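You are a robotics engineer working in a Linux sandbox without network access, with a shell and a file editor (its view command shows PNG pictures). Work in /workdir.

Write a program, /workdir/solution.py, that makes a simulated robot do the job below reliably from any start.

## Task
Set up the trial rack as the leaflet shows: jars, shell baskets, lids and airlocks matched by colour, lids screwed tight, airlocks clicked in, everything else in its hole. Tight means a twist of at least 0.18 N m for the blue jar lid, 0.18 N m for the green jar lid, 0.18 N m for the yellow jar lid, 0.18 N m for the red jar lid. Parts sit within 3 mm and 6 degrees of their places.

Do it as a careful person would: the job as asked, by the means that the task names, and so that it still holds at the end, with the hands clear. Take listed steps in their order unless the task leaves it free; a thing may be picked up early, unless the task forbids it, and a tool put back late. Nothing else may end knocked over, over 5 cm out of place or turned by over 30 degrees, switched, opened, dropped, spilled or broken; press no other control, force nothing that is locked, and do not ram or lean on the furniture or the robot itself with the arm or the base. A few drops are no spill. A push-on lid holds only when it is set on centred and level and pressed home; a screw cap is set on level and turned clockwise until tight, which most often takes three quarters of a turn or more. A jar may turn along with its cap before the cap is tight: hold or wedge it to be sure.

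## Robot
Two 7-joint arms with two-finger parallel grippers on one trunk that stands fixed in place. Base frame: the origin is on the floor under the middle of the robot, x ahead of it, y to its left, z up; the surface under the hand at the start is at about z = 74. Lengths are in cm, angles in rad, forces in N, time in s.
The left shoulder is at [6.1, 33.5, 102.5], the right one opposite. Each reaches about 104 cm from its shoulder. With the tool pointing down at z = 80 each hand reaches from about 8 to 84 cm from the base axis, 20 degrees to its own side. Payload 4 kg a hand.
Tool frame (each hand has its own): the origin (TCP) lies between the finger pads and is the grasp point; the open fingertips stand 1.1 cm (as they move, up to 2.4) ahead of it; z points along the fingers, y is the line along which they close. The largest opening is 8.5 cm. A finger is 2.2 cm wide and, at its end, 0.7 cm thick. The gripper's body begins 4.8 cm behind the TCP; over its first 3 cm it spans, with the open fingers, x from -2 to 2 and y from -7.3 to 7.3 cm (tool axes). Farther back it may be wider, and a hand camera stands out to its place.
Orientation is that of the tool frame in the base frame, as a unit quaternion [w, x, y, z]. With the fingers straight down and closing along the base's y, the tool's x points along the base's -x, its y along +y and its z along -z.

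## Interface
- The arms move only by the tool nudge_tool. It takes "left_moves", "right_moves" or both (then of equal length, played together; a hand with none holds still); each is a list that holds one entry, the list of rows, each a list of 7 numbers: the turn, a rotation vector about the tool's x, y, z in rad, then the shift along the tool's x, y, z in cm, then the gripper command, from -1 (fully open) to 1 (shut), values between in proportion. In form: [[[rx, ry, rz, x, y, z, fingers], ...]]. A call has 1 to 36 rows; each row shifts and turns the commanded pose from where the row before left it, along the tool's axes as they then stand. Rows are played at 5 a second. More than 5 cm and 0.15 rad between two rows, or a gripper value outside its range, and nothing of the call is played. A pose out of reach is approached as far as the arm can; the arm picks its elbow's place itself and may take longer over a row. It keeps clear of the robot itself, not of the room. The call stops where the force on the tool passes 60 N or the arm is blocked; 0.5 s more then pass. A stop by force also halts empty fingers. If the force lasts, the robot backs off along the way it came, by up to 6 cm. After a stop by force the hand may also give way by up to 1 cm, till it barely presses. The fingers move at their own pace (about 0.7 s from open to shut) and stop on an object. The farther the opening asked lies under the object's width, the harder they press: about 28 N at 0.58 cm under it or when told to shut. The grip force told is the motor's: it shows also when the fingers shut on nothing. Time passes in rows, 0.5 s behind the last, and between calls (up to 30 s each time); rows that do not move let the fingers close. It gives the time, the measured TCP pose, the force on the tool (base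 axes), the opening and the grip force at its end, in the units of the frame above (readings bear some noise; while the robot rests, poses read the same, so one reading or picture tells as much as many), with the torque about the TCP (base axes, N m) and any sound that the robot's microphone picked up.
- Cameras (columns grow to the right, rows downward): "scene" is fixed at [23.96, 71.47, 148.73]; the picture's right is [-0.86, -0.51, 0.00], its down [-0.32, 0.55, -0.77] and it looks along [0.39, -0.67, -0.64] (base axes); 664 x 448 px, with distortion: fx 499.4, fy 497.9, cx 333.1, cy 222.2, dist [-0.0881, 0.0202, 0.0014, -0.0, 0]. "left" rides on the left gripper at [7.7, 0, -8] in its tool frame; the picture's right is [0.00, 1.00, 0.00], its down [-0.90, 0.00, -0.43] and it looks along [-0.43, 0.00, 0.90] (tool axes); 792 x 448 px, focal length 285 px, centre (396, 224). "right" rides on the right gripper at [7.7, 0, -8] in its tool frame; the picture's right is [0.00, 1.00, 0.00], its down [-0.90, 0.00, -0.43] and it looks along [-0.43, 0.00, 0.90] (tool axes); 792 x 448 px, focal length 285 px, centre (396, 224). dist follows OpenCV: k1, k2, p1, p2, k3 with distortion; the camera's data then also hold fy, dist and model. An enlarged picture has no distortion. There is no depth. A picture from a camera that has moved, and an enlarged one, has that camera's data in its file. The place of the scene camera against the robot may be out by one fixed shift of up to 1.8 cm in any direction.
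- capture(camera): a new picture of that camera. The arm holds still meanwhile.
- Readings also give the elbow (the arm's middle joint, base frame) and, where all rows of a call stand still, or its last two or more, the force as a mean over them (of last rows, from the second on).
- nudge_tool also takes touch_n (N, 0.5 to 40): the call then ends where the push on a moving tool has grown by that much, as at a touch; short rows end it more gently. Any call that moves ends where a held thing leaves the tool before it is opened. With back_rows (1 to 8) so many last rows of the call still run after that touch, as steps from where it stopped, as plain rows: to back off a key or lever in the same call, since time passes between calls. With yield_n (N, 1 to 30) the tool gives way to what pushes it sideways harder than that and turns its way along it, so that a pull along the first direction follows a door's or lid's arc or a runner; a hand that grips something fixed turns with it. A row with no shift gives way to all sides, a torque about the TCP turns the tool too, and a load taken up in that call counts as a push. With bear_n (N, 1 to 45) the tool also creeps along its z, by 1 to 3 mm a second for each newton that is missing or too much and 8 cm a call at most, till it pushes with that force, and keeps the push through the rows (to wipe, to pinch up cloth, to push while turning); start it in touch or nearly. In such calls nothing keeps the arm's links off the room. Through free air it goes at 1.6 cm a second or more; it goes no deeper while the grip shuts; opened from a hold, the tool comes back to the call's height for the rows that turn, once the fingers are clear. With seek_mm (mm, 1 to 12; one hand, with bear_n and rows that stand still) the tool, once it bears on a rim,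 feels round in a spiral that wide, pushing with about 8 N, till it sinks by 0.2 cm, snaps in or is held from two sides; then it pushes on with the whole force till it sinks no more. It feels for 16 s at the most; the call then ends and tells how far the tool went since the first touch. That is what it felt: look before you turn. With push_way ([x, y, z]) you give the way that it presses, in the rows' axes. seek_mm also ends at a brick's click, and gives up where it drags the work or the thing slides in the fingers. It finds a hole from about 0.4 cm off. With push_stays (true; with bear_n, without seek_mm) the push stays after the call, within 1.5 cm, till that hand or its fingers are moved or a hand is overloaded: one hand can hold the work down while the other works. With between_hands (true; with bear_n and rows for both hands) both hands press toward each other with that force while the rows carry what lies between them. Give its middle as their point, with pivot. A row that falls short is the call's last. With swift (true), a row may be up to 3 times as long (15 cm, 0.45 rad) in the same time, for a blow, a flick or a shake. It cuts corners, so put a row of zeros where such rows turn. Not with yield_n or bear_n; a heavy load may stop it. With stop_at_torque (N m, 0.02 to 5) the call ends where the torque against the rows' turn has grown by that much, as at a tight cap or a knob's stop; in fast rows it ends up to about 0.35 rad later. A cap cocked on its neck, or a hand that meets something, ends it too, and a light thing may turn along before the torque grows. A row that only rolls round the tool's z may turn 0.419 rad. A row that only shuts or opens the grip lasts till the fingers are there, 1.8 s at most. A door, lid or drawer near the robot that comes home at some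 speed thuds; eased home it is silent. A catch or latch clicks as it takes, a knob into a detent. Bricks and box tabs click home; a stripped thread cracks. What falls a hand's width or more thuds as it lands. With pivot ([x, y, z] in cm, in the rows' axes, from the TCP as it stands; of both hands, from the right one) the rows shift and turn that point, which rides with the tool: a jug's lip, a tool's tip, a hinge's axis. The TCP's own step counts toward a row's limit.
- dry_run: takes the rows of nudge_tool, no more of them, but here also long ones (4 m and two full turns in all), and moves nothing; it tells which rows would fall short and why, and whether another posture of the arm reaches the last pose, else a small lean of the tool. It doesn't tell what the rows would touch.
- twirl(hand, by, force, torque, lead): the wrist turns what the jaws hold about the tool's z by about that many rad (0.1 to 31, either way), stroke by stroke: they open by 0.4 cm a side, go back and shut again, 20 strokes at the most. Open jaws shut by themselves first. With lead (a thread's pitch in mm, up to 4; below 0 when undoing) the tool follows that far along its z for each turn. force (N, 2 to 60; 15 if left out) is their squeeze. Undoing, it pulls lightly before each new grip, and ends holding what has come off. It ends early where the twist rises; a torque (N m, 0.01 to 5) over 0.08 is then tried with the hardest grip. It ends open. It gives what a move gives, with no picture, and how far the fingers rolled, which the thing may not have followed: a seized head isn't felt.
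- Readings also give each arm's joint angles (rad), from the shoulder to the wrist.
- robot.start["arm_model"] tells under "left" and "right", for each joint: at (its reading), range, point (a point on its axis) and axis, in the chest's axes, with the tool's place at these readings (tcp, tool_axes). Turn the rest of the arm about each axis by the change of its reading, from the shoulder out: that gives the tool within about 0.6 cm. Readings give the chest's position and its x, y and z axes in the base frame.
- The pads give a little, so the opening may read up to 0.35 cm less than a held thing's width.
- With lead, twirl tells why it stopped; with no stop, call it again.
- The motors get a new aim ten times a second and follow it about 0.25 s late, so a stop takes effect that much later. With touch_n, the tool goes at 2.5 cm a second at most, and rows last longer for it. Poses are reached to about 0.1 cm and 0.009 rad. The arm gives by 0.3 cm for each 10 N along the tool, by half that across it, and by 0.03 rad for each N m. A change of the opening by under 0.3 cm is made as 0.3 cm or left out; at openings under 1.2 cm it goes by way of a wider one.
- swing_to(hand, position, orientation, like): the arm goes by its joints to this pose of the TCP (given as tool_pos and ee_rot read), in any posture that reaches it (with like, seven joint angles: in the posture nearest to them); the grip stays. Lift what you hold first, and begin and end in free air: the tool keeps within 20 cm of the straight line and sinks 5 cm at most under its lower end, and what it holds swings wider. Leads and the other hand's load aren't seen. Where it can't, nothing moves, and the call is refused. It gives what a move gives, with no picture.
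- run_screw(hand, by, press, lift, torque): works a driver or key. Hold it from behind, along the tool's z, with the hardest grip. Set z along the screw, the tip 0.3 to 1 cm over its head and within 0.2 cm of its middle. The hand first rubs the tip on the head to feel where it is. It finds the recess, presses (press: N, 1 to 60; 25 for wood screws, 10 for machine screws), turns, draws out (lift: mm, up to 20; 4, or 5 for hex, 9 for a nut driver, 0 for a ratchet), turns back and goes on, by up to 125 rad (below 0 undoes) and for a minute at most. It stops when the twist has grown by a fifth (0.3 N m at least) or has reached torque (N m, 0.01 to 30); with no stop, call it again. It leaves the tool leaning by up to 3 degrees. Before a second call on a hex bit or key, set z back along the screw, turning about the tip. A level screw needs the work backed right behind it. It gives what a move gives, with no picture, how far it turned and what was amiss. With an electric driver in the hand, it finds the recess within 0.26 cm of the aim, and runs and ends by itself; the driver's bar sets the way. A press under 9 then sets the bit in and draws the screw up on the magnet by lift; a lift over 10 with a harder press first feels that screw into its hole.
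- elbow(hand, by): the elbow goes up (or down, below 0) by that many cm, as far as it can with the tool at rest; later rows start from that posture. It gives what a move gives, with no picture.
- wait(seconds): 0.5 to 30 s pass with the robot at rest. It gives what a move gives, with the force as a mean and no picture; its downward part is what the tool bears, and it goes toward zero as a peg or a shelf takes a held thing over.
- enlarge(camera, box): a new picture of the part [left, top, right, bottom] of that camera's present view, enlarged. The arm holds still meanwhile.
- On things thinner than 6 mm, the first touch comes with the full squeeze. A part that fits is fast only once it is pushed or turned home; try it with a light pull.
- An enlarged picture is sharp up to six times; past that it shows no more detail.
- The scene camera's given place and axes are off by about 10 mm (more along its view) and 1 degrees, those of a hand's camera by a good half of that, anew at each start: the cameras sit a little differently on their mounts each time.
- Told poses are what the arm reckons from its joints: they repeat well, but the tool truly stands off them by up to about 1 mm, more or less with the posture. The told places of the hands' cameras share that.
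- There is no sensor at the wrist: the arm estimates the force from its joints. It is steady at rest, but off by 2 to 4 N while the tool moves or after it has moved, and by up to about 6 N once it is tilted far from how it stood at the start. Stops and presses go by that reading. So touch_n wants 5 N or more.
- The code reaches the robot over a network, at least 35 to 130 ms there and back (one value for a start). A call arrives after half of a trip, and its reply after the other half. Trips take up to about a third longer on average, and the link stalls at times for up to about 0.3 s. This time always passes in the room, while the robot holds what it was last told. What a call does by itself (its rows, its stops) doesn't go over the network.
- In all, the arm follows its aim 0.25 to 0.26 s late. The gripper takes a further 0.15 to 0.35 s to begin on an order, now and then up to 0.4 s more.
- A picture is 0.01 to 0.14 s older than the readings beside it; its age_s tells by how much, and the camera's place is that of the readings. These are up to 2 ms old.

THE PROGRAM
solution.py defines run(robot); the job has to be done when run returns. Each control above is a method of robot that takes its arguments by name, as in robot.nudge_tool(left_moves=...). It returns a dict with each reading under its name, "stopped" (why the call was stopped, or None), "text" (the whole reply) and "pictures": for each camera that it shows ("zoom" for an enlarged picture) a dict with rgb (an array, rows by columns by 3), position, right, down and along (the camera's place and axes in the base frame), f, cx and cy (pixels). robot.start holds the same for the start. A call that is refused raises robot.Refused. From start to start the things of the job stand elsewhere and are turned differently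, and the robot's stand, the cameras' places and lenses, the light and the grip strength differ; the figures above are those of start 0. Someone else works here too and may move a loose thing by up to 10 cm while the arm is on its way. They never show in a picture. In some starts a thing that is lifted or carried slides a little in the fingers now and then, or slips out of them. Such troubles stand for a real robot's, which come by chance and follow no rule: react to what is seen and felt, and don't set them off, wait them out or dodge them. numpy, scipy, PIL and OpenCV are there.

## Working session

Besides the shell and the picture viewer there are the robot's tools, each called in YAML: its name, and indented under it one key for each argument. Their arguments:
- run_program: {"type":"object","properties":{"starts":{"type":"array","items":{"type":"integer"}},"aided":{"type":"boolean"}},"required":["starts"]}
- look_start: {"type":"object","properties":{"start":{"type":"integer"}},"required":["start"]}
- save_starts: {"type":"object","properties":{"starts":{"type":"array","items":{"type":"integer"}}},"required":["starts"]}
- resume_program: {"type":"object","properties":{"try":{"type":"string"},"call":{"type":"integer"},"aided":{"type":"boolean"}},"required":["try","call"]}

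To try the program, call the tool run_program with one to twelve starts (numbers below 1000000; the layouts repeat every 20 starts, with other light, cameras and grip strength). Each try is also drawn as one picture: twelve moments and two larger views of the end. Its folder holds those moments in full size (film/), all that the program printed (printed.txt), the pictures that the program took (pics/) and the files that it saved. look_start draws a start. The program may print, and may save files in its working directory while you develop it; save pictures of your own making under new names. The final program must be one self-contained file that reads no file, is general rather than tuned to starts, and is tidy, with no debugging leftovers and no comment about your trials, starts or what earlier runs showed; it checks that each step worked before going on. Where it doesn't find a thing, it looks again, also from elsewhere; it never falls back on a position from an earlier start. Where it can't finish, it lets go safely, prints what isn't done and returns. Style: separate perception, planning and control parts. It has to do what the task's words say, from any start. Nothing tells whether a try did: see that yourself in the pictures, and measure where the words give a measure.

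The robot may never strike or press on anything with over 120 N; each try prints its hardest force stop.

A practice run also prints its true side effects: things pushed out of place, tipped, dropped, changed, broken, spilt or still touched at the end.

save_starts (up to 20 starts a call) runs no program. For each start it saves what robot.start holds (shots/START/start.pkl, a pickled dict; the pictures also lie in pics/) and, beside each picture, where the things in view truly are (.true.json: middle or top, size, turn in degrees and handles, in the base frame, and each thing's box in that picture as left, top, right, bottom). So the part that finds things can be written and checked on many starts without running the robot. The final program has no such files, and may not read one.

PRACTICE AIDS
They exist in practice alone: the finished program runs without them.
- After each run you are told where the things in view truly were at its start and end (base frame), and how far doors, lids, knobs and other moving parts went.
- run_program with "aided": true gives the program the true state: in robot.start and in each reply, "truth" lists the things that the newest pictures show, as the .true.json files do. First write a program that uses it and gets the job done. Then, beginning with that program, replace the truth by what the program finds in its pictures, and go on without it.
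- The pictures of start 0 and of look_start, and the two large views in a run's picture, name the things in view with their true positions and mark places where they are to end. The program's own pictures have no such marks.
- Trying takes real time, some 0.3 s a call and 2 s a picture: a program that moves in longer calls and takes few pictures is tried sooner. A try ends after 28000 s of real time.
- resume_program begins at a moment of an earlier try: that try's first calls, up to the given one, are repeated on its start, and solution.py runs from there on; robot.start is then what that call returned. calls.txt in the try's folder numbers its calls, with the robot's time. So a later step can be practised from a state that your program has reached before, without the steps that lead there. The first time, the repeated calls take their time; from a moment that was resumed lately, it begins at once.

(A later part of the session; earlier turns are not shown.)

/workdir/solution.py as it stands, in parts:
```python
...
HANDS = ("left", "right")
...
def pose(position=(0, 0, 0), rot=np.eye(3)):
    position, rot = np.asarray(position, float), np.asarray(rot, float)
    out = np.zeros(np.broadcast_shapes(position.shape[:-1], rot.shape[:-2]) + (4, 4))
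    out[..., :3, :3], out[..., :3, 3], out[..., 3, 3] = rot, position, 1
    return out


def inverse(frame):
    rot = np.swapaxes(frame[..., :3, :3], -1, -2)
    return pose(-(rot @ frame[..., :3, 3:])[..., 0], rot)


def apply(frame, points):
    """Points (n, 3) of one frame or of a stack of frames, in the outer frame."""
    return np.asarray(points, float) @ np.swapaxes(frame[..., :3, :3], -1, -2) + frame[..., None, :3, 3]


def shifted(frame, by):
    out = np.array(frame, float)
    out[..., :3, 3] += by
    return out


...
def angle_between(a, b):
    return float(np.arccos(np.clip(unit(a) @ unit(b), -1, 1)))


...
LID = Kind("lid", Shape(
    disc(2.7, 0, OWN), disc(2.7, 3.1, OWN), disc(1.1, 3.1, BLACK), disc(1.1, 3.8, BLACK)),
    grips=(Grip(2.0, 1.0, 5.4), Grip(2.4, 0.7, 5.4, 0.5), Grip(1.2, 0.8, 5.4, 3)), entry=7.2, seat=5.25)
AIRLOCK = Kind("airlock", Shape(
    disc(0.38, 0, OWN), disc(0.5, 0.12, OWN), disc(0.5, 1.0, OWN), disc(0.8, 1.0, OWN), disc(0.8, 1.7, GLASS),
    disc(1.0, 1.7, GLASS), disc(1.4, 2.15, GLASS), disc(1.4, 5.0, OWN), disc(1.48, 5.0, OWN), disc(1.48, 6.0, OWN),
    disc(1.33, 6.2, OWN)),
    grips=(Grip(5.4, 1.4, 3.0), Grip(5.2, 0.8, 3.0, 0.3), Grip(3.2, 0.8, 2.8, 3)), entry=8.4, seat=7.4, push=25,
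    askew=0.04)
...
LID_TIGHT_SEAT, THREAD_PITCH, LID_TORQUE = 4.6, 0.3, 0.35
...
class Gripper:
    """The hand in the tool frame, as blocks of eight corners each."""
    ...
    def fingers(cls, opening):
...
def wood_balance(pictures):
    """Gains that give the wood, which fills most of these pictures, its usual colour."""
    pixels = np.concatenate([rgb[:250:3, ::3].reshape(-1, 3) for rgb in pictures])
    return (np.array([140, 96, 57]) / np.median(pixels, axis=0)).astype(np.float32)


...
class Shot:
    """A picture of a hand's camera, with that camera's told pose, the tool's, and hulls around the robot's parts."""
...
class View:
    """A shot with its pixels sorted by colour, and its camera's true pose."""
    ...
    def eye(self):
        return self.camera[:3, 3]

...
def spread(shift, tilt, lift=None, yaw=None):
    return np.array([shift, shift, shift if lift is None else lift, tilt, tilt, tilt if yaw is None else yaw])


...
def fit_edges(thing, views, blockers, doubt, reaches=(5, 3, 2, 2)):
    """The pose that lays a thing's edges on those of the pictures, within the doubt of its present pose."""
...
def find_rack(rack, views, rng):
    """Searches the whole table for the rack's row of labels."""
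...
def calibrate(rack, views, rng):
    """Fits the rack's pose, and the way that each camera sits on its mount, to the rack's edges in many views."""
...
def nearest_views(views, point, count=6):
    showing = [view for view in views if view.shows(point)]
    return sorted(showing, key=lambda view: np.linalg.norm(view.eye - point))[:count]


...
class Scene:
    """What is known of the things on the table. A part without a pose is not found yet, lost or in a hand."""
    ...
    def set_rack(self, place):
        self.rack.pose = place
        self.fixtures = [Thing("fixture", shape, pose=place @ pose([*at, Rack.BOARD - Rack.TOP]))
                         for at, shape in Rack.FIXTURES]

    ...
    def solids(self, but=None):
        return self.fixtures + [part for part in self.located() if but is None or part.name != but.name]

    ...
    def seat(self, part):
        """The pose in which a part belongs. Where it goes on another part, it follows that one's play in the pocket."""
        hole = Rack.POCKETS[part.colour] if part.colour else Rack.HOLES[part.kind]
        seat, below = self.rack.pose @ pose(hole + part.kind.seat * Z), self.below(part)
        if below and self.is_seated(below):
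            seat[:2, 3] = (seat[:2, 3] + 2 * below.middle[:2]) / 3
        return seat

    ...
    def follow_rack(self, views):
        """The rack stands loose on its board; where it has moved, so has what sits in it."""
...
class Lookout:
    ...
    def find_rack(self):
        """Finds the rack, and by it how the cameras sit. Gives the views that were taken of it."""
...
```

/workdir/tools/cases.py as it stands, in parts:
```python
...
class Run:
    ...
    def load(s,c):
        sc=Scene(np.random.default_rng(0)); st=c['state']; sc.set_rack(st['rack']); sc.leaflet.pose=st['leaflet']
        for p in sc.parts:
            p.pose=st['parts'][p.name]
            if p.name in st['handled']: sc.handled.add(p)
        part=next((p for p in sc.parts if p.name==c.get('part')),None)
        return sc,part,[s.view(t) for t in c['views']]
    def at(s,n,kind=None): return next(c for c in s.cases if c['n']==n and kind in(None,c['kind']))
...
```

View /tmp/end.png

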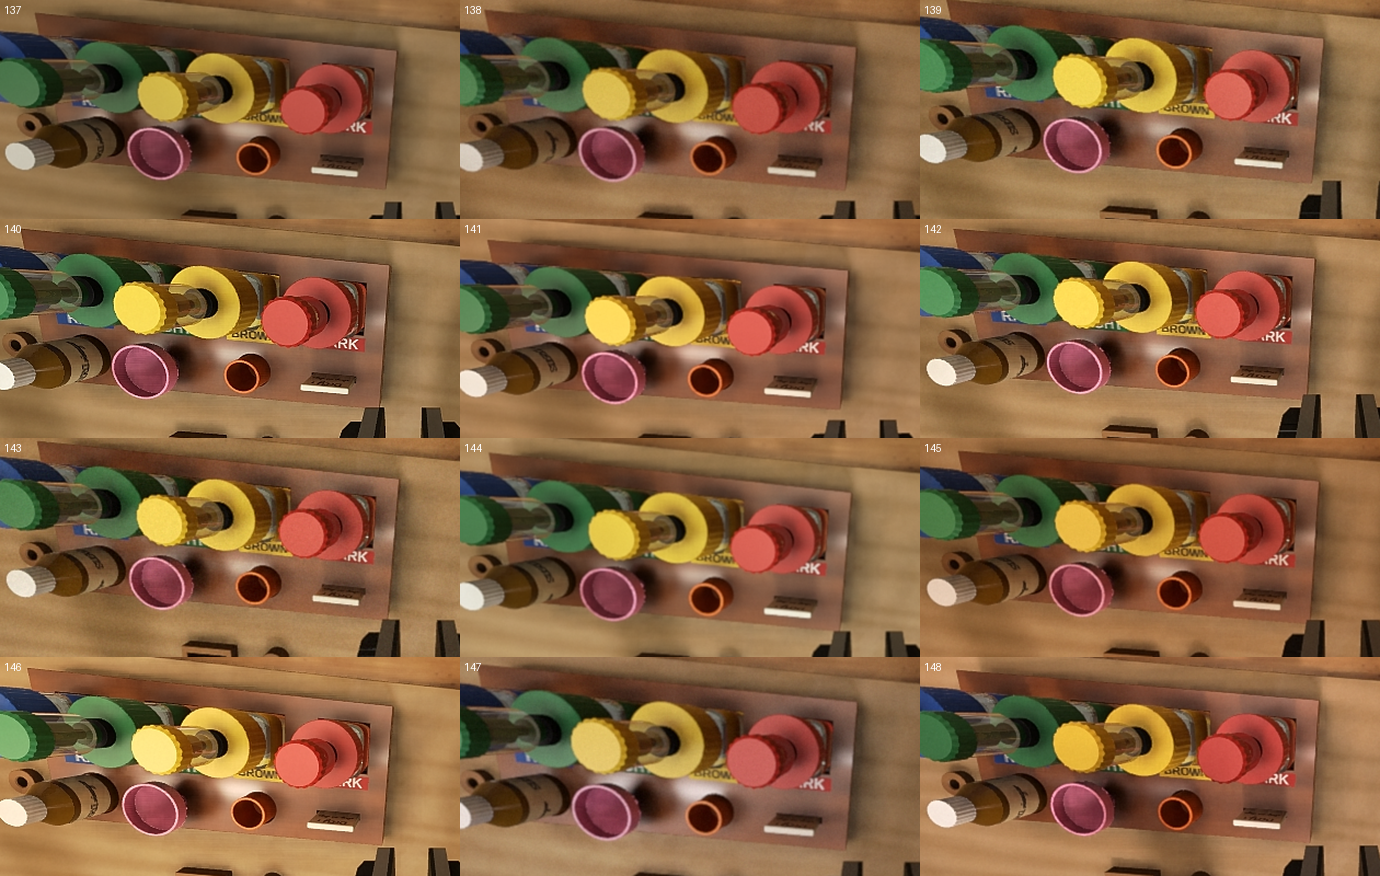

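run_program:
  starts: [149,150,151,152,153,154,155,156,157,158,159,160]
  aided: false

```text
start 149: the program ran to its end; ended at 1372 s after 534 calls; force stops 0; side effects: none; picture: runs/031_start149/film.png
truly, at the start (base frame, cm): blue trial jar middle [56.8, -23.9, 78.9], turned -75.0 degrees; blue shell basket middle [41.5, 40.3, 78.5], turned -84.0 degrees; green trial jar middle [50.5, 22.3, 78.9], turned -64.0 degrees; green shell basket middle [45.0, -31.0, 78.5], turned -90.0 degrees; yellow trial jar middle [53.0, 31.0, 78.9], turned -90.0 degrees; yellow shell basket middle [45.6, -22.6, 78.5], turned -44.0 degrees; red trial jar middle [58.8, -32.8, 78.9], turned -81.0 degrees; red shell basket middle [41.2, 34.1, 78.5], turned 176.0 degrees; small vinegar bottle middle [39.3, -40.0, 79.6], turned 78.0 degrees; small pink funnel middle [31.8, -7.6, 77.8], turned -122.0 degrees; dosing cup middle [38.1, 16.5, 77.2], turned -109.0 degrees; batch marker middle [34.0, 4.0, 77.9], turned -90.0 degrees; blue jar lid middle [32.1, 33.8, 76.8], turned -43.0 degrees; blue airlock middle [56.3, -43.4, 78.0], turned 100.0 degrees; green jar lid middle [32.2, -23.2, 76.8], turned -136.0 degrees; green airlock middle [54.3, 37.6, 78.0], turned 56.0 degrees
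truly, at the end (base frame, cm): blue trial jar middle [52.0, 12.8, 79.7], turned -90.0 degrees; blue shell basket middle [52.0, 12.8, 81.5], turned -73.0 degrees; green trial jar middle [52.0, 4.3, 79.7], turned -88.0 degrees; green shell basket middle [52.0, 4.2, 81.5], turned -89.0 degrees; yellow trial jar middle [52.0, -4.3, 79.7], turned -90.0 degrees; yellow shell basket middle [51.9, -4.2, 81.5], turned -43.0 degrees; red trial jar middle [52.0, -12.8, 79.7], turned -90.0 degrees; red shell basket middle [52.1, -12.7, 81.5], turned 178.0 degrees; small vinegar bottle middle [44.6, 13.0, 80.4], turned 77.0 degrees; small pink funnel middle [44.6, 4.6, 78.8], turned -116.0 degrees; dosing cup middle [44.5, -4.0, 78.0], turned -98.0 degrees; batch marker middle [44.6, -12.5, 78.7], turned -90.0 degrees; blue jar lid middle [52.0, 12.8, 84.4], turned 143.0 degrees; blue airlock middle [52.0, 12.8, 88.4], turned 103.0 degrees; green jar lid middle [52.0, 4.3, 84.4], turned 39.0 degrees; green airlock middle [52.0, 4.3, 88.4], turned 56.0 degrees
Looking again: the green jar is not where it was.
The trial rack is set up.

start 150: the program ran to its end; ended at 1610 s after 634 calls; force stops 0; side effects: none; picture: runs/031_start150/film.png
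truly, at the start (base frame, cm): blue trial jar middle [63.0, -18.0, 78.9], turned -90.0 degrees; blue shell basket middle [51.2, 45.7, 78.5], turned -100.0 degrees; green trial jar middle [64.7, 27.6, 78.9], turned 101.0 degrees; green shell basket middle [55.0, -26.0, 78.5], turned -90.0 degrees; yellow trial jar middle [68.1, 39.6, 78.9], turned 46.0 degrees; yellow shell basket middle [54.5, -18.0, 78.5], turned -90.0 degrees; red trial jar middle [63.0, -26.0, 78.9], turned -90.0 degrees; red shell basket middle [55.0, 36.0, 78.5], turned -90.0 degrees; small vinegar bottle middle [46.6, -37.8, 79.6], turned 156.0 degrees; small pink funnel middle [35.6, 8.6, 76.9], turned 8.0 degrees; dosing cup middle [46.6, 21.6, 77.2], turned -154.0 degrees; batch marker middle [44.0, 9.0, 77.9], turned -90.0 degrees; blue jar lid middle [41.6, 43.1, 76.8], turned -86.0 degrees; blue airlock middle [67.1, -36.4, 78.0], turned 71.0 degrees; green jar lid middle [42.4, -14.2, 76.8], turned -107.0 degrees; green airlock middle [63.2, 47.3, 78.0], turned 167.0 degrees
truly, at the end (base frame, cm): blue trial jar middle [62.0, 17.8, 79.7], turned -91.0 degrees; blue shell basket middle [62.0, 17.8, 81.5], turned -106.0 degrees; green trial jar middle [62.0, 9.3, 79.7], turned 88.0 degrees; green shell basket middle [62.0, 9.3, 81.5], turned -86.0 degrees; yellow trial jar middle [62.0, 0.8, 79.7], turned 90.0 degrees; yellow shell basket middle [62.0, 0.8, 81.5], turned -98.0 degrees; red trial jar middle [62.0, -7.7, 79.7], turned -92.0 degrees; red shell basket middle [62.0, -7.7, 81.5], turned 144.0 degrees; small vinegar bottle middle [54.6, 18.0, 80.4], turned 158.0 degrees; small pink funnel middle [54.6, 9.5, 78.8], turned 13.0 degrees; dosing cup middle [54.6, 1.1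, 78.0], turned -148.0 degrees; batch marker middle [54.6, -7.5, 78.7], turned -90.0 degrees; blue jar lid middle [62.0, 17.8, 84.4], turned 87.0 degrees; blue airlock middle [62.0, 17.8, 88.4], turned 74.0 degrees; green jar lid middle [62.0, 9.3, 84.4], turned 72.0 degrees; green airlock middle [62.0, 9.3, 88.4], turned 168.0 degrees
Looking again: the blue jar is not where it was.
Looking again: the left hand did not get through (stopped in row 4 (left hand): the held thing left the tool; the commanded pose is now the measured one).
Looking again: the left hand did not get through (stopped in row 6 (left hand): the held thing left the tool; the commanded pose is now the measured one).
The trial rack is set up.

start 151: the program ran to its end; ended at 1367 s after 508 calls; force stops 0; side effects: none; picture: runs/031_start151/film.png
truly, at the start (base frame, cm): blue trial jar middle [70.9, -28.3, 78.9], turned -142.0 degrees; blue shell basket middle [57.2, 34.4, 78.5], turned -24.0 degrees; green trial jar middle [68.0, 18.0, 78.9], turned -90.0 degrees; green shell basket middle [61.6, -36.8, 78.5], turned 47.0 degrees; yellow trial jar middle [71.3, 27.2, 78.9], turned 168.0 degrees; yellow shell basket middle [54.5, -28.0, 78.5], turned -31.0 degrees; red trial jar middle [71.9, -36.3, 78.9], turned 76.0 degrees; red shell basket middle [60.0, 26.0, 78.5], turned -90.0 degrees; small vinegar bottle middle [52.1, -18.7, 79.6], turned 60.0 degrees; small pink funnel middle [44.1, -9.0, 77.8], turned -21.0 degrees; dosing cup middle [45.1, 0.5, 77.2], turned 114.0 degrees; batch marker middle [49.0, -1.0, 77.9], turned -90.0 degrees; blue jar lid middle [47.0, 32.1, 76.8], turned -46.0 degrees; blue airlock middle [65.8, -49.5, 77.1], turned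 140.0 degrees; green jar lid middle [43.9, -31.6, 76.8], turned 0.0 degrees; green airlock middle [72.0, 38.1, 78.0], turned 18.0 degrees
truly, at the end (base frame, cm): blue trial jar middle [67.2, 7.8, 79.7], turned -91.0 degrees; green trial jar middle [67.2, -0.8, 79.7], turned -91.0 degrees; green shell basket middle [67.2, -0.8, 81.5], turned 44.0 degrees; yellow trial jar middle [67.0, -9.3, 79.7], turned 179.0 degrees; yellow shell basket middle [67.1, -9.2, 81.5], turned -32.0 degrees; red trial jar middle [66.9, -17.8, 79.7], turned 88.0 degrees; red shell basket middle [66.9, -17.7, 81.5], turned -85.0 degrees; small vinegar bottle middle [59.9, 8.1, 80.4], turned 58.0 degrees; small pink funnel middle [59.7, -0.3, 78.8], turned -26.0 degrees; dosing cup middle [59.6, -8.9, 78.0], turned 112.0 degrees; batch marker middle [59.6, -17.3, 78.7], turned -90.0 degrees; blue jar lid middle [67.2, 7.8, 84.4], turned 130.0 degrees; blue airlock middle [67.2, 7.8, 88.4], turned 135.0 degrees; green jar lid middle [67.2, -0.8, 84.4], turned 180.0 degrees; green airlock middle [67.2, -0.8, 88.4], turned 17.0 degrees; yellow jar lid middle [67.0, -9.3, 84.4], turned -83.0 degrees
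The trial rack is set up.

start 152: the program ran to its end; ended at 1505 s after 577 calls; force stops 0; side effects: none; picture: runs/031_start152/film.png
truly, at the start (base frame, cm): blue trial jar middle [58.0, -13.0, 78.9], turned -90.0 degrees; blue shell basket middle [53.4, 50.7, 78.5], turned 124.0 degrees; green trial jar middle [63.4, 32.3, 78.9], turned -38.0 degrees; green shell basket middle [50.0, -21.0, 78.5], turned -90.0 degrees; yellow trial jar middle [60.2, 42.9, 78.9], turned -102.0 degrees; yellow shell basket middle [49.5, -13.0, 78.5], turned -90.0 degrees; red trial jar middle [58.0, -21.0, 78.9], turned -90.0 degrees; red shell basket middle [50.0, 41.0, 78.5], turned -90.0 degrees; small vinegar bottle middle [71.4, -17.8, 76.1], turned -87.0 degrees; small pink funnel middle [31.4, 9.2, 76.9], turned -33.0 degrees; dosing cup middle [33.7, 21.3, 77.2], turned 123.0 degrees; batch marker middle [39.0, 14.0, 77.9], turned -90.0 degrees; blue jar lid middle [43.0, 40.6, 76.8], turned 71.0 degrees; blue airlock middle [71.5, -27.4, 75.4], turned 98.0 degrees; green jar lid middle [30.6, -18.9, 76.5], turned -39.0 degrees; green airlock middle [62.8, 53.4, 78.0], turned 16.0 degrees
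truly, at the end (base frame, cm): blue trial jar middle [57.2, 22.8, 79.7], turned -92.0 degrees; green trial jar middle [57.1, 14.2, 79.7], turned -1.0 degrees; green shell basket middle [57.1, 14.2, 81.5], turned -97.0 degrees; yellow trial jar middle [57.0, 5.7, 79.7], turned -90.0 degrees; yellow shell basket middle [57.0, 5.8, 81.5], turned -85.0 degrees; red trial jar middle [56.9, -2.7, 79.7], turned -91.0 degrees; red shell basket middle [57.0, -2.6, 81.5], turned -107.0 degrees; small vinegar bottle middle [49.9, 23.0, 80.4], turned -112.0 degrees; small pink funnel middle [49.7, 14.5, 78.8], turned -40.0 degrees; dosing cup middle [49.6, 6.1, 78.0], turned 127.0 degrees; batch marker middle [49.4, -2.4, 78.7], turned -91.0 degrees; blue jar lid middle [57.2, 22.8, 84.4], turned -108.0 degrees; blue airlock middle [57.2, 22.8, 88.4], turned 167.0 degrees; green jar lid middle [57.1, 14.2, 84.4], turned 48.0 degrees; green airlock middle [57.1, 14.2, 88.4], turned 22.0 degrees; yellow jar lid middle [57.0, 5.7, 84.4], turned 88.0 degrees
Looking again: the fingers met something on their way to the blue basket.
Looking again: the fingers did not get hold of the red basket.
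The trial rack is set up.

start 153: the program ran to its end; ended at 1661 s after 644 calls; force stops 0; side effects: none; picture: runs/031_start153/film.png
truly, at the start (base frame, cm): blue trial jar middle [63.2, -18.9, 78.9], turned -112.0 degrees; blue shell basket middle [48.2, 46.1, 78.5], turned -135.0 degrees; green trial jar middle [58.0, 28.0, 78.9], turned -90.0 degrees; green shell basket middle [50.0, -26.0, 78.5], turned -90.0 degrees; yellow trial jar middle [58.0, 36.0, 78.9], turned -90.0 degrees; yellow shell basket middle [49.5, -18.0, 78.5], turned -90.0 degrees; red trial jar middle [58.0, -26.0, 78.9], turned -90.0 degrees; red shell basket middle [50.0, 36.0, 78.5], turned -90.0 degrees; small vinegar bottle middle [40.2, -11.0, 79.6], turned 124.0 degrees; small pink funnel middle [34.0, 5.9, 77.8], turned -3.0 degrees; dosing cup middle [68.8, 20.9, 75.7], turned 85.0 degrees; batch marker middle [39.0, 9.0, 77.9], turned -90.0 degrees; blue jar lid middle [40.9, 37.9, 76.8], turned -170.0 degrees; blue airlock middle [56.0, -31.6, 78.0], turned 89.0 degrees; green jar lid middle [37.0, -19.3, 76.8], turned 117.0 degrees; green airlock middle [70.9, 48.8, 75.4], turned -90.0 degrees
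truly, at the end (base frame, cm): blue trial jar middle [57.0, 17.8, 79.7], turned -90.0 degrees; green trial jar middle [57.0, 9.3, 79.7], turned -88.0 degrees; green shell basket middle [57.1, 9.3, 81.5], turned -88.0 degrees; yellow trial jar middle [57.0, 0.7, 79.7], turned -89.0 degrees; yellow shell basket middle [57.0, 0.8, 81.5], turned -159.0 degrees; red trial jar middle [57.1, -7.8, 79.7], turned -90.0 degrees; red shell basket middle [57.1, -7.8, 81.5], turned -96.0 degrees; small vinegar bottle middle [49.7, 18.0, 80.4], turned 122.0 degrees; small pink funnel middle [49.6, 9.4, 78.8], turned -8.0 degrees; dosing cup middle [49.6, 1.0, 78.0], turned -142.0 degrees; batch marker middle [49.6, -7.5, 78.7], turned -90.0 degrees; blue jar lid middle [57.0, 17.8, 84.4], turned 10.0 degrees; blue airlock middle [57.0, 17.8, 88.4], turned 78.0 degrees; green jar lid middle [57.0, 9.3, 84.4], turned -66.0 degrees; green airlock middle [57.0, 9.3, 88.4], turned -85.0 degrees; yellow jar lid middle [57.0, 0.7, 84.4], turned 156.0 degrees
Looking again: the green jar is not where it was.
Looking again: the right hand did not get through (stopped in row 7 (right hand): the held thing left the tool; the commanded pose is now the measured one).
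Looking again: the right hand did not get through (stopped in row 5 (right hand): the held thing left the tool; the commanded pose is now the measured one).
The trial rack is set up.

start 154: the program ran to its end; ended at 1421 s after 547 calls; force stops 0; side effects: none; picture: runs/031_start154/film.png
truly, at the start (base frame, cm): blue trial jar middle [63.2, -22.1, 78.9], turned 19.0 degrees; blue shell basket middle [49.9, 39.3, 78.5], turned -5.0 degrees; green trial jar middle [63.0, 23.0, 78.9], turned -90.0 degrees; green shell basket middle [55.0, -31.0, 78.5], turned -90.0 degrees; yellow trial jar middle [63.0, 31.0, 78.9], turned -90.0 degrees; yellow shell basket middle [49.6, -23.7, 78.5], turned -68.0 degrees; red trial jar middle [65.8, -32.6, 78.9], turned 155.0 degrees; red shell basket middle [49.7, 30.5, 78.5], turned 145.0 degrees; small vinegar bottle middle [40.3, -19.7, 79.6], turned 117.0 degrees; small pink funnel middle [37.3, -4.3, 77.8], turned 89.0 degrees; dosing cup middle [37.5, 4.4, 77.2], turned 135.0 degrees; batch marker middle [44.0, 4.0, 77.9], turned -90.0 degrees; blue jar lid middle [40.5, 32.8, 76.8], turned -136.0 degrees; blue airlock middle [67.6, -52.4, 75.4], turned -173.0 degrees; green jar lid middle [35.8, -29.0, 76.6], turned -95.0 degrees; green airlock middle [67.6, 42.6, 78.0], turned -99.0 degrees
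truly, at the end (base frame, cm): blue trial jar middle [62.0, 12.7, 79.7], turned 0.0 degrees; blue shell basket middle [62.0, 12.8, 81.5], turned -5.0 degrees; green trial jar middle [62.0, 4.2, 79.7], turned -90.0 degrees; green shell basket middle [62.0, 4.1, 81.5], turned -86.0 degrees; yellow trial jar middle [62.0, -4.2, 79.7], turned -89.0 degrees; yellow shell basket middle [61.9, -4.1, 81.5], turned -71.0 degrees; red trial jar middle [62.0, -12.8, 79.7], turned -180.0 degrees; red shell basket middle [62.1, -12.8, 81.5], turned 144.0 degrees; small vinegar bottle middle [54.6, 13.1, 80.4], turned 109.0 degrees; small pink funnel middle [54.6, 4.6, 78.8], turned 95.0 degrees; dosing cup middle [54.6, -4.0, 78.0], turned 135.0 degrees; batch marker middle [54.6, -12.4, 78.7], turned -90.0 degrees; blue jar lid middle [62.0, 12.7, 84.4], turned 48.0 degrees; blue airlock middle [62.0, 12.7, 88.4], turned -12.0 degrees; green jar lid middle [62.0, 4.2, 84.4], turned 27.0 degrees; green airlock middle [62.0, 4.2, 88.4], turned -101.0 degrees
Looking again: the blue airlock is not where it was.
The trial rack is set up.

start 155: the program ran to its end; ended at 1316 s after 511 calls; force stops 0; side effects: none; picture: runs/031_start155/film.png
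truly, at the start (base frame, cm): blue trial jar middle [58.0, -28.0, 78.9], turned -90.0 degrees; blue shell basket middle [45.8, 32.9, 78.5], turned -178.0 degrees; green trial jar middle [61.8, 17.5, 78.9], turned 137.0 degrees; green shell basket middle [48.1, -36.6, 78.5], turned 175.0 degrees; yellow trial jar middle [58.0, 26.0, 78.9], turned -90.0 degrees; yellow shell basket middle [49.5, -28.0, 78.5], turned -90.0 degrees; red trial jar middle [65.5, -37.0, 78.6], turned 127.0 degrees; red shell basket middle [50.0, 26.0, 78.5], turned -90.0 degrees; small vinegar bottle middle [41.4, -13.9, 79.6], turned 123.0 degrees; small pink funnel middle [31.0, -0.4, 76.9], turned -126.0 degrees; dosing cup middle [34.9, -9.7, 77.2], turned -158.0 degrees; batch marker middle [39.0, -1.0, 77.9], turned -90.0 degrees; blue jar lid middle [38.3, 29.6, 76.8], turned -25.0 degrees; blue airlock middle [59.9, -47.4, 78.0], turned -70.0 degrees; green jar lid middle [42.9, -27.7, 76.8], turned -8.0 degrees; green airlock middle [63.1, 44.5, 75.4], turned -179.0 degrees
truly, at the end (base frame, cm): blue trial jar middle [57.0, 7.8, 79.7], turned -90.0 degrees; blue shell basket middle [56.9, 7.8, 81.5], turned -180.0 degrees; green trial jar middle [57.0, -0.7, 79.7], turned -180.0 degrees; green shell basket middle [57.0, -0.6, 81.5], turned 171.0 degrees; yellow trial jar middle [57.0, -9.2, 79.7], turned -90.0 degrees; yellow shell basket middle [57.0, -9.1, 81.5], turned -93.0 degrees; red trial jar middle [57.0, -17.7, 79.7], turned 89.0 degrees; red shell basket middle [57.0, -17.7, 81.5], turned -90.0 degrees; small vinegar bottle middle [49.5, 8.1, 80.4], turned 118.0 degrees; small pink funnel middle [49.6, -0.5, 78.8], turned -127.0 degrees; dosing cup middle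 [49.5, -9.0, 78.0], turned -161.0 degrees; batch marker middle [49.6, -17.6, 78.7], turned -90.0 degrees; blue jar lid middle [57.0, 7.8, 84.4], turned 154.0 degrees; blue airlock middle [57.0, 7.8, 88.4], turned -73.0 degrees; green jar lid middle [57.0, -0.7, 84.4], turned 178.0 degrees; green airlock middle [57.0, -0.7, 88.4], turned 143.0 degrees
The trial rack is set up.

start 156: the program ran to its end; ended at 1456 s after 548 calls; force stops 0; side effects: none; picture: runs/031_start156/film.png
truly, at the start (base frame, cm): blue trial jar middle [66.0, -33.3, 76.5], turned -5.0 degrees; blue shell basket middle [37.8, 33.1, 78.5], turned -102.0 degrees; green trial jar middle [55.0, 11.7, 78.9], turned -101.0 degrees; green shell basket middle [42.9, -42.7, 78.5], turned -101.0 degrees; yellow trial jar middle [53.0, 21.0, 78.9], turned -90.0 degrees; yellow shell basket middle [44.5, -33.0, 78.5], turned -90.0 degrees; red trial jar middle [54.1, -40.9, 78.9], turned -5.0 degrees; red shell basket middle [38.9, 23.6, 78.5], turned 106.0 degrees; small vinegar bottle middle [28.8, -25.5, 79.6], turned 153.0 degrees; small pink funnel middle [31.5, -14.9, 77.8], turned -14.0 degrees; dosing cup middle [30.9, 7.8, 77.2], turned -167.0 degrees; batch marker middle [34.0, -6.0, 77.9], turned -90.0 degrees; blue jar lid middle [30.0, 26.9, 76.8], turned -128.0 degrees; blue airlock middle [55.4, -52.0, 78.0], turned 114.0 degrees; green jar lid middle [36.0, -33.0, 76.8], turned -90.0 degrees; green airlock middle [53.8, 33.3, 78.0], turned 115.0 degrees
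truly, at the end (base frame, cm): blue trial jar middle [52.1, 2.8, 79.7], turned -90.0 degrees; green trial jar middle [52.0, -5.8, 79.7], turned -91.0 degrees; green shell basket middle [52.0, -5.8, 81.5], turned -103.0 degrees; yellow trial jar middle [52.0, -14.2, 79.7], turned -90.0 degrees; yellow shell basket middle [52.1, -14.1, 81.5], turned -97.0 degrees; red trial jar middle [52.0, -22.8, 79.7], turned 0.0 degrees; red shell basket middle [52.0, -22.7, 81.5], turned 143.0 degrees; small vinegar bottle middle [44.6, 3.0, 80.4], turned 159.0 degrees; small pink funnel middle [44.7, -5.4, 78.8], turned -10.0 degrees; dosing cup middle [44.6, -14.0, 78.0], turned -165.0 degrees; batch marker middle [44.6, -22.6, 78.7], turned -90.0 degrees; blue jar lid middle [52.1, 2.8, 84.4], turned 54.0 degrees; blue airlock middle [52.1, 2.8, 88.4], turned 120.0 degrees; green jar lid middle [52.0, -5.8, 84.4], turned 90.0 degrees; green airlock middle [52.0, -5.8, 88.4], turned 116.0 degrees; yellow jar lid middle [52.0, -14.2, 84.4], turned 94.0 degrees
Looking again: the green basket is not where it was.
The trial rack is set up.

start 157: the program ran to its end; ended at 1483 s after 581 calls; force stops 0; side effects: none; picture: runs/031_start157/film.png
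truly, at the start (base frame, cm): blue trial jar middle [63.0, -18.0, 78.9], turned -90.0 degrees; blue shell basket middle [50.1, 47.9, 78.5], turned -9.0 degrees; green trial jar middle [66.5, 28.7, 78.9], turned 70.0 degrees; green shell basket middle [53.6, -26.2, 78.5], turned -37.0 degrees; yellow trial jar middle [63.0, 36.0, 78.9], turned -90.0 degrees; yellow shell basket middle [47.7, -11.7, 78.5], turned -89.0 degrees; red trial jar middle [62.6, -27.2, 78.9], turned -90.0 degrees; red shell basket middle [55.0, 36.0, 78.5], turned -90.0 degrees; small vinegar bottle middle [44.6, -33.4, 79.6], turned 90.0 degrees; small pink funnel middle [38.7, 1.9, 77.8], turned 67.0 degrees; dosing cup middle [37.2, 10.8, 77.2], turned -67.0 degrees; batch marker middle [44.0, 9.0, 77.9], turned -90.0 degrees; blue jar lid middle [44.2, 39.6, 76.8], turned 150.0 degrees; blue airlock middle [65.4, -35.3, 78.0], turned -39.0 degrees; green jar lid middle [35.7, -21.6, 76.5], turned -28.0 degrees; green airlock middle [70.0, 49.0, 77.1], turned -175.0 degrees
truly, at the end (base frame, cm): blue trial jar middle [62.0, 17.8, 79.7], turned -92.0 degrees; blue shell basket middle [62.0, 17.7, 81.5], turned -8.0 degrees; green trial jar middle [62.1, 9.2, 79.7], turned 90.0 degrees; green shell basket middle [62.1, 9.2, 81.5], turned -29.0 degrees; yellow trial jar middle [62.0, 0.7, 79.7], turned -89.0 degrees; yellow shell basket middle [62.0, 0.8, 81.5], turned -95.0 degrees; red trial jar middle [62.1, -7.8, 79.7], turned 180.0 degrees; red shell basket middle [62.1, -7.7, 81.5], turned -87.0 degrees; small vinegar bottle middle [54.6, 18.0, 80.4], turned 81.0 degrees; small pink funnel middle [54.7, 9.6, 78.8], turned 61.0 degrees; dosing cup middle [54.6, 0.9, 78.0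], turned -66.0 degrees; batch marker middle [54.6, -7.6, 78.7], turned -90.0 degrees; blue jar lid middle [62.0, 17.8, 84.4], turned -34.0 degrees; blue airlock middle [62.0, 17.8, 88.4], turned -46.0 degrees; green jar lid middle [62.1, 9.2, 84.4], turned 86.0 degrees; green airlock middle [62.1, 9.2, 88.4], turned -178.0 degrees
Looking again: the left hand did not get through (stopped in row 5 (left hand): the held thing left the tool; the commanded pose is now the measured one).
Looking again: the right hand did not get through (stopped in row 7 (right hand): the held thing left the tool; the commanded pose is now the measured one).
The trial rack is set up.

start 158: the program ran to its end; ended at 1494 s after 557 calls; force stops 0; side effects: none; picture: runs/031_start158/film.png
truly, at the start (base frame, cm): blue trial jar middle [71.9, -32.4, 78.9], turned 173.0 degrees; blue shell basket middle [59.8, 36.8, 78.5], turned -95.0 degrees; green trial jar middle [73.0, 18.0, 78.9], turned -90.0 degrees; green shell basket middle [64.0, -41.2, 78.5], turned 85.0 degrees; yellow trial jar middle [73.0, 26.0, 78.9], turned -90.0 degrees; yellow shell basket middle [63.9, -29.8, 78.5], turned 112.0 degrees; red trial jar middle [81.2, -34.7, 78.5], turned 108.0 degrees; red shell basket middle [65.0, 26.0, 78.5], turned -90.0 degrees; small vinegar bottle middle [57.2, -20.6, 79.6], turned -125.0 degrees; small pink funnel middle [45.6, 0.9, 76.9], turned -15.0 degrees; dosing cup middle [48.3, 10.0, 77.2], turned 165.0 degrees; batch marker middle [54.0, -1.0, 77.9], turned -90.0 degrees; blue jar lid middle [45.7, 26.9, 76.5], turned -16.0 degrees; blue airlock middle [80.3, -43.9, 77.1], turned 67.0 degrees; green jar lid middle [52.0, -28.0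, 76.8], turned 95.0 degrees; green airlock middle [72.2, 37.2, 78.0], turned -162.0 degrees
truly, at the end (base frame, cm): blue trial jar middle [72.1, 7.7, 79.7], turned 179.0 degrees; blue shell basket middle [72.2, 7.8, 81.5], turned -91.0 degrees; green trial jar middle [72.1, -0.9, 79.7], turned -91.0 degrees; green shell basket middle [72.1, -0.9, 81.5], turned 86.0 degrees; yellow trial jar middle [72.0, -9.3, 79.7], turned -91.0 degrees; yellow shell basket middle [72.0, -9.3, 81.5], turned 104.0 degrees; red trial jar middle [71.9, -17.7, 79.7], turned 91.0 degrees; red shell basket middle [71.9, -17.7, 81.5], turned -94.0 degrees; small vinegar bottle middle [64.7, 8.0, 80.4], turned -130.0 degrees; small pink funnel middle [64.7, -0.5, 78.8], turned -22.0 degrees; dosing cup middle [64.6, -9.0, 78.0], turned 174.0 degrees; batch marker middle [64.5, -17.5, 78.7], turned -90.0 degrees; blue jar lid middle [72.2, 7.7, 84.4], turned -122.0 degrees; blue airlock middle [72.2, 7.7, 88.4], turned 72.0 degrees; green jar lid middle [72.1, -0.9, 84.4], turned -85.0 degrees; green airlock middle [72.1, -0.9, 88.4], turned -163.0 degrees
The trial rack is set up.

start 159: the program ran to its end; ended at 1315 s after 499 calls; force stops 0; side effects: none; picture: runs/031_start159/film.png
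truly, at the start (base frame, cm): blue trial jar middle [63.0, -28.0, 78.9], turned -90.0 degrees; blue shell basket middle [57.3, 43.2, 76.0], turned 56.0 degrees; green trial jar middle [65.2, 17.4, 78.9], turned 103.0 degrees; green shell basket middle [58.7, -41.2, 78.5], turned 165.0 degrees; yellow trial jar middle [67.2, 25.4, 78.9], turned 110.0 degrees; yellow shell basket middle [53.4, -31.4, 78.5], turned 149.0 degrees; red trial jar middle [66.3, -34.4, 78.9], turned -180.0 degrees; red shell basket middle [49.3, 25.4, 78.5], turned 107.0 degrees; small vinegar bottle middle [38.5, -26.5, 79.6], turned 171.0 degrees; small pink funnel middle [44.4, -11.5, 77.8], turned -84.0 degrees; dosing cup middle [39.4, 7.7, 77.2], turned 27.0 degrees; batch marker middle [44.0, -1.0, 77.9], turned -90.0 degrees; blue jar lid middle [41.0, 31.9, 76.8], turned 95.0 degrees; blue airlock middle [69.9, -49.5, 77.1], turned -54.0 degrees; green jar lid middle [46.0, -28.0, 76.8], turned -90.0 degrees; green airlock middle [63.0, 34.0, 78.0], turned -90.0 degrees
truly, at the end (base frame, cm): blue trial jar middle [62.0, 7.7, 79.7], turned -89.0 degrees; green trial jar middle [62.0, -0.8, 79.7], turned 90.0 degrees; green shell basket middle [62.0, -0.8, 81.5], turned 167.0 degrees; yellow trial jar middle [62.0, -9.3, 79.7], turned 91.0 degrees; yellow shell basket middle [62.0, -9.3, 81.5], turned 157.0 degrees; red trial jar middle [61.9, -17.8, 79.7], turned -179.0 degrees; red shell basket middle [61.9, -17.9, 81.5], turned 113.0 degrees; small vinegar bottle middle [54.6, 8.0, 80.4], turned 164.0 degrees; small pink funnel middle [54.6, -0.4, 78.8], turned -79.0 degrees; dosing cup middle [54.6, -9.1, 78.0], turned 33.0 degrees; batch marker middle [54.5, -17.6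, 78.7], turned -90.0 degrees; blue jar lid middle [62.0, 7.7, 84.4], turned -80.0 degrees; blue airlock middle [62.0, 7.7, 88.4], turned -53.0 degrees; green jar lid middle [62.0, -0.8, 84.4], turned 87.0 degrees; green airlock middle [62.0, -0.8, 88.4], turned -96.0 degrees; yellow jar lid middle [62.0, -9.3, 84.4], turned -124.0 degrees
The trial rack is set up.

start 160: the program ran to its end; ended at 1428 s after 535 calls; force stops 0; side effects: none; picture: runs/031_start160/film.png
truly, at the start (base frame, cm): blue trial jar middle [64.9, -31.4, 78.9], turned -2.0 degrees; blue shell basket middle [52.8, 35.5, 78.5], turned -124.0 degrees; green trial jar middle [68.5, 18.7, 78.9], turned 135.0 degrees; green shell basket middle [52.7, -36.4, 78.5], turned 172.0 degrees; yellow trial jar middle [63.0, 26.0, 78.9], turned -90.0 degrees; yellow shell basket middle [54.5, -28.0, 78.5], turned -90.0 degrees; red trial jar middle [71.3, -41.6, 78.5], turned -31.0 degrees; red shell basket middle [55.0, 26.0, 78.5], turned -90.0 degrees; small vinegar bottle middle [37.4, -31.7, 79.6], turned 88.0 degrees; small pink funnel middle [44.2, -11.6, 77.8], turned -45.0 degrees; dosing cup middle [37.4, 2.9, 77.2], turned 126.0 degrees; batch marker middle [44.0, -1.0, 77.9], turned -90.0 degrees; blue jar lid middle [41.9, 26.0, 76.8], turned 57.0 degrees; blue airlock middle [70.1, -49.9, 77.1], turned 175.0 degrees; green jar lid middle [45.7, -24.9, 76.8], turned -173.0 degrees; green airlock middle [62.8, 38.8, 78.0], turned -149.0 degrees
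truly, at the end (base frame, cm): blue trial jar middle [62.1, 7.7, 79.7], turned 0.0 degrees; blue shell basket middle [62.1, 7.7, 81.5], turned -127.0 degrees; green trial jar middle [62.1, -0.8, 79.7], turned 89.0 degrees; green shell basket middle [62.0, -0.7, 81.5], turned 173.0 degrees; yellow trial jar middle [62.0, -9.3, 79.7], turned -91.0 degrees; yellow shell basket middle [61.9, -9.3, 81.5], turned -97.0 degrees; red trial jar middle [62.0, -17.7, 79.7], turned -90.0 degrees; red shell basket middle [62.0, -17.7, 81.5], turned -96.0 degrees; small vinegar bottle middle [54.7, 8.0, 80.4], turned 86.0 degrees; small pink funnel middle [54.7, -0.4, 78.8], turned -51.0 degrees; dosing cup middle [54.5, -9.0, 78.0], turned 128.0 degrees; batch marker middle [54.5, -17.5, 78.7], turned -90.0 degrees; blue jar lid middle [62.1, 7.7, 84.4], turned -124.0 degrees; blue airlock middle [62.1, 7.7, 88.4], turned 177.0 degrees; green jar lid middle [62.1, -0.8, 84.4], turned 7.0 degrees; green airlock middle [62.1, -0.8, 88.4], turned -148.0 degrees
Looking again: the fingers did not get hold of the blue lid.
The trial rack is set up.
```

```bash
cd /workdir; python3 tools/endview.py 031; cat > tools/t_end.py <<'E'
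"""measures lids and airlocks in a run's last pictures, against their seats in the rack"""
from cases import *
from multiprocessing import Pool
def job(d):
    fs=[f for f in sorted(glob.glob(d+'/pics/*.png'),key=lambda f:int(os.path.basename(f).split('_')[0])) if 'zoom' not in f and 'scene' not in f][-12:]
    shots=[]
    for f in fs:
        j=json.load(open(f[:-4]+'.json')); pic=dict(j,rgb=cv2.imread(f)[...,::-1]); axes=np.array([j["right"],j["down"],j["along"]]).T
        told=pose(j["position"],Rotation.from_matrix(axes).as_matrix()); tool=told@inverse(Gripper.CAMERA)
        shots.append(Shot('left' if 'left' in f else 'right',pic,told,tool,apply(tool,Gripper.fingers(1.4).reshape(-1,8,3))))
    first=[f for f in sorted(glob.glob(d+'/pics/*.png'),key=lambda f:int(os.path.basename(f).split('_')[0])) if 'zoom' not in f and 'scene' not in f and not os.path.basename(f).startswith('000_')][:14]
    early=[]
    for f in first:
        j=json.load(open(f[:-4]+'.json')); pic=dict(j,rgb=cv2.imread(f)[...,::-1]); axes=np.array([j["right"],j["down"],j["along"]]).T
        told=pose(j["position"],Rotation.from_matrix(axes).as_matrix()); tool=told@inverse(Gripper.CAMERA)
        early.append(Shot('left' if 'left' in f else 'right',pic,told,tool,apply(tool,Gripper.fingers(1.4).reshape(-1,8,3))))
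    bal={h:wood_balance([s.picture['rgb'] for s in early[2:] if s.hand==h][:2]) for h in HANDS}
    sc=Scene(np.random.default_rng(0)); V=[View(s,bal[s.hand],np.eye(4)) for s in early]
    sc.set_rack(find_rack(sc.rack,V[:2],sc.rng)); place,mounts,_=calibrate(sc.rack,V[2:],sc.rng); sc.set_rack(place)
    V=[View(s,bal[s.hand],mounts[s.hand]) for s in shots]
    for p in sc.parts:
        p.pose=sc.seat(p)
        if p.kind is LID: p.pose=shifted(p.pose,(LID_TIGHT_SEAT-LID.seat)*Z)
    sc.follow_rack(V); out=[]
    for p in sc.parts:
        if p.kind in (LID,AIRLOCK):
            pl,ev=fit_edges(p,nearest_views(V,p.middle),sc.solids(p),spread(0.4,0.06),(6,4,3,2))
            e=p.at(pl).middle-p.middle; out.append((p.name,np.hypot(*e[:2]),e[2],np.degrees(angle_between(pl[:3,2],Z)),ev.support))
    return d,out
if __name__=='__main__':
    ds=[d for a in sys.argv[1:] for d in sorted(glob.glob(f'/workdir/runs/{a}_*'))]
    res=Pool(2).map(job,ds); A=np.array([[o[1:] for o in out] for d,out in res])
    for k,o in enumerate(res[0][1]): print('%-15s aside max %.2f  height %.2f..%.2f  tilt max %.1f  support min %.2f'%(o[0],A[:,k,0].max(),A[:,k,1].min(),A[:,k,1].max(),A[:,k,2].max(),A[:,k,3].min()))
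E
cd tools; time ./py t_end.py 030 031; cd ..; cmp solution.py runs/031_start160/solution.py && cmp solution.py runs/030_start137/solution.py && echo same; cat runs/03[01]_*/printed.txt | sed 's/(stopped in row.*held thing left.*/SLIP/; s/left\|right//; s/blue\|green\|red\|yellow//' | sort | uniq -c; grep -l "held thing left" runs/03[01]_*/printed.txt | wc -l
```

```text
blue lid        aside max 0.17  height -0.08..-0.02  tilt max 1.6  support min 0.85
green lid       aside max 0.12  height -0.06..0.01  tilt max 0.9  support min 0.86
yellow lid      aside max 0.10  height -0.04..0.02  tilt max 0.7  support min 0.87
red lid         aside max 0.17  height -0.05..0.02  tilt max 1.5  support min 0.85
blue airlock    aside max 0.09  height -0.07..-0.01  tilt max 1.3  support min 0.80
green airlock   aside max 0.12  height -0.02..0.04  tilt max 1.0  support min 0.84
yellow airlock  aside max 0.10  height -0.03..0.04  tilt max 0.9  support min 0.85
red airlock     aside max 0.13  height -0.05..0.05  tilt max 2.5  support min 0.82
same
      1 Looking again: the  airlock is not where it was.
      2 Looking again: the  basket is not where it was.
      8 Looking again: the  hand did not get through SLIP
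      5 Looking again: the  jar is not where it was.
      2 Looking again: the fingers did not get hold of the  basket.
      1 Looking again: the fingers did not get hold of the  lid.
      1 Looking again: the fingers met something on their way to the  basket.
     24 The trial rack is set up.
5
real	0m39.181s
user	1m15.365s
sys	0m0.747s
```

View /tmp/end.png

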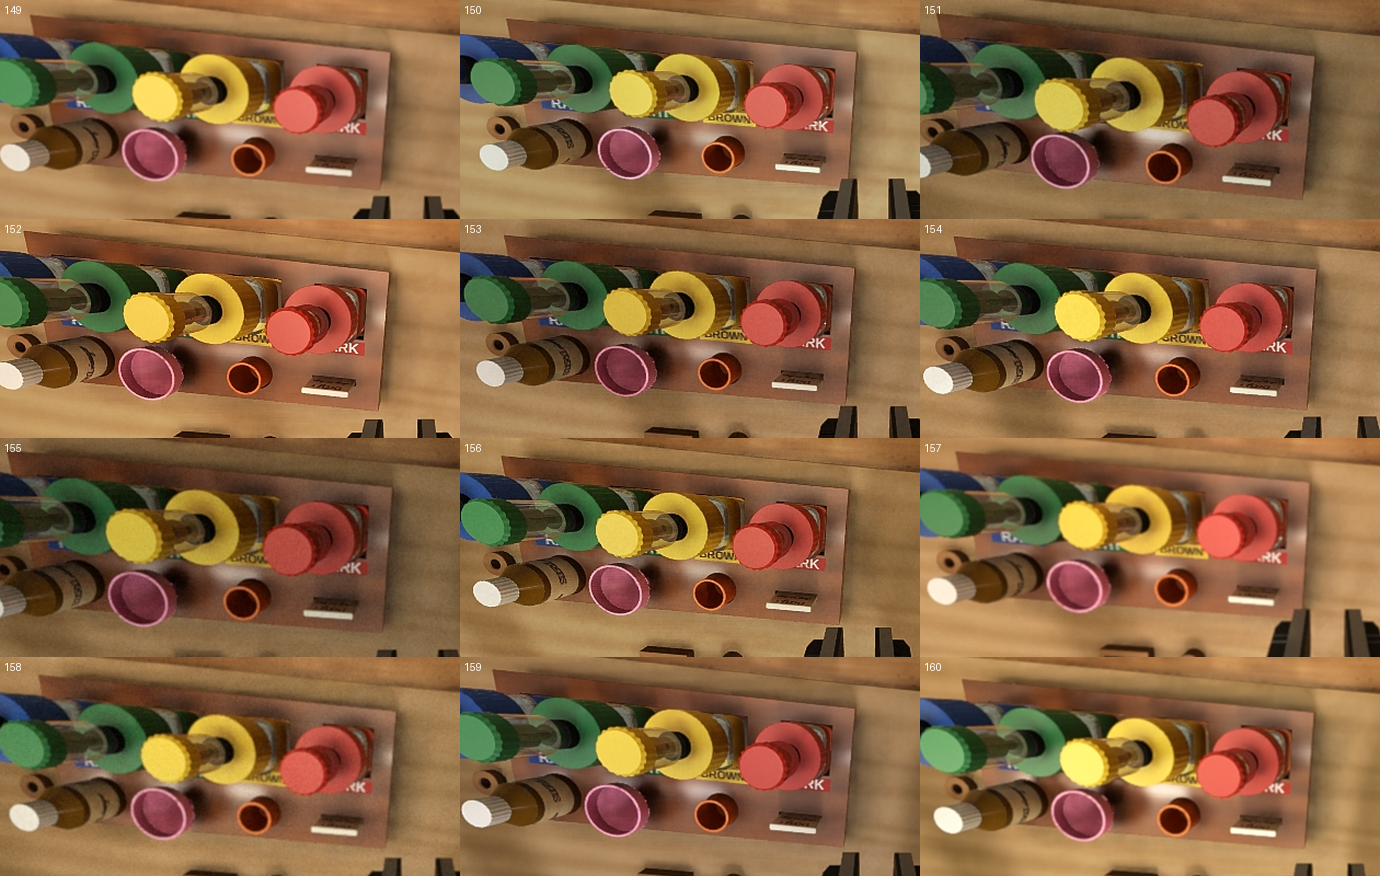

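```bash
cd /workdir && md5sum solution.py /tmp/solution_v3.py runs/030_*/solution.py runs/031_*/solution.py 2>/dev/null | awk '{print $1}' | sort | uniq -c; python3 -c "import ast;ast.parse(open('solution.py').read());print('parses')"; wc -l solution.py; grep -nE "open\(|np\.load|imread|pickle|truth|imwrite" solution.py | head
```

```text
     26 812416ef431ab20f91663a72c61098b9
parses
2264 solution.py
```

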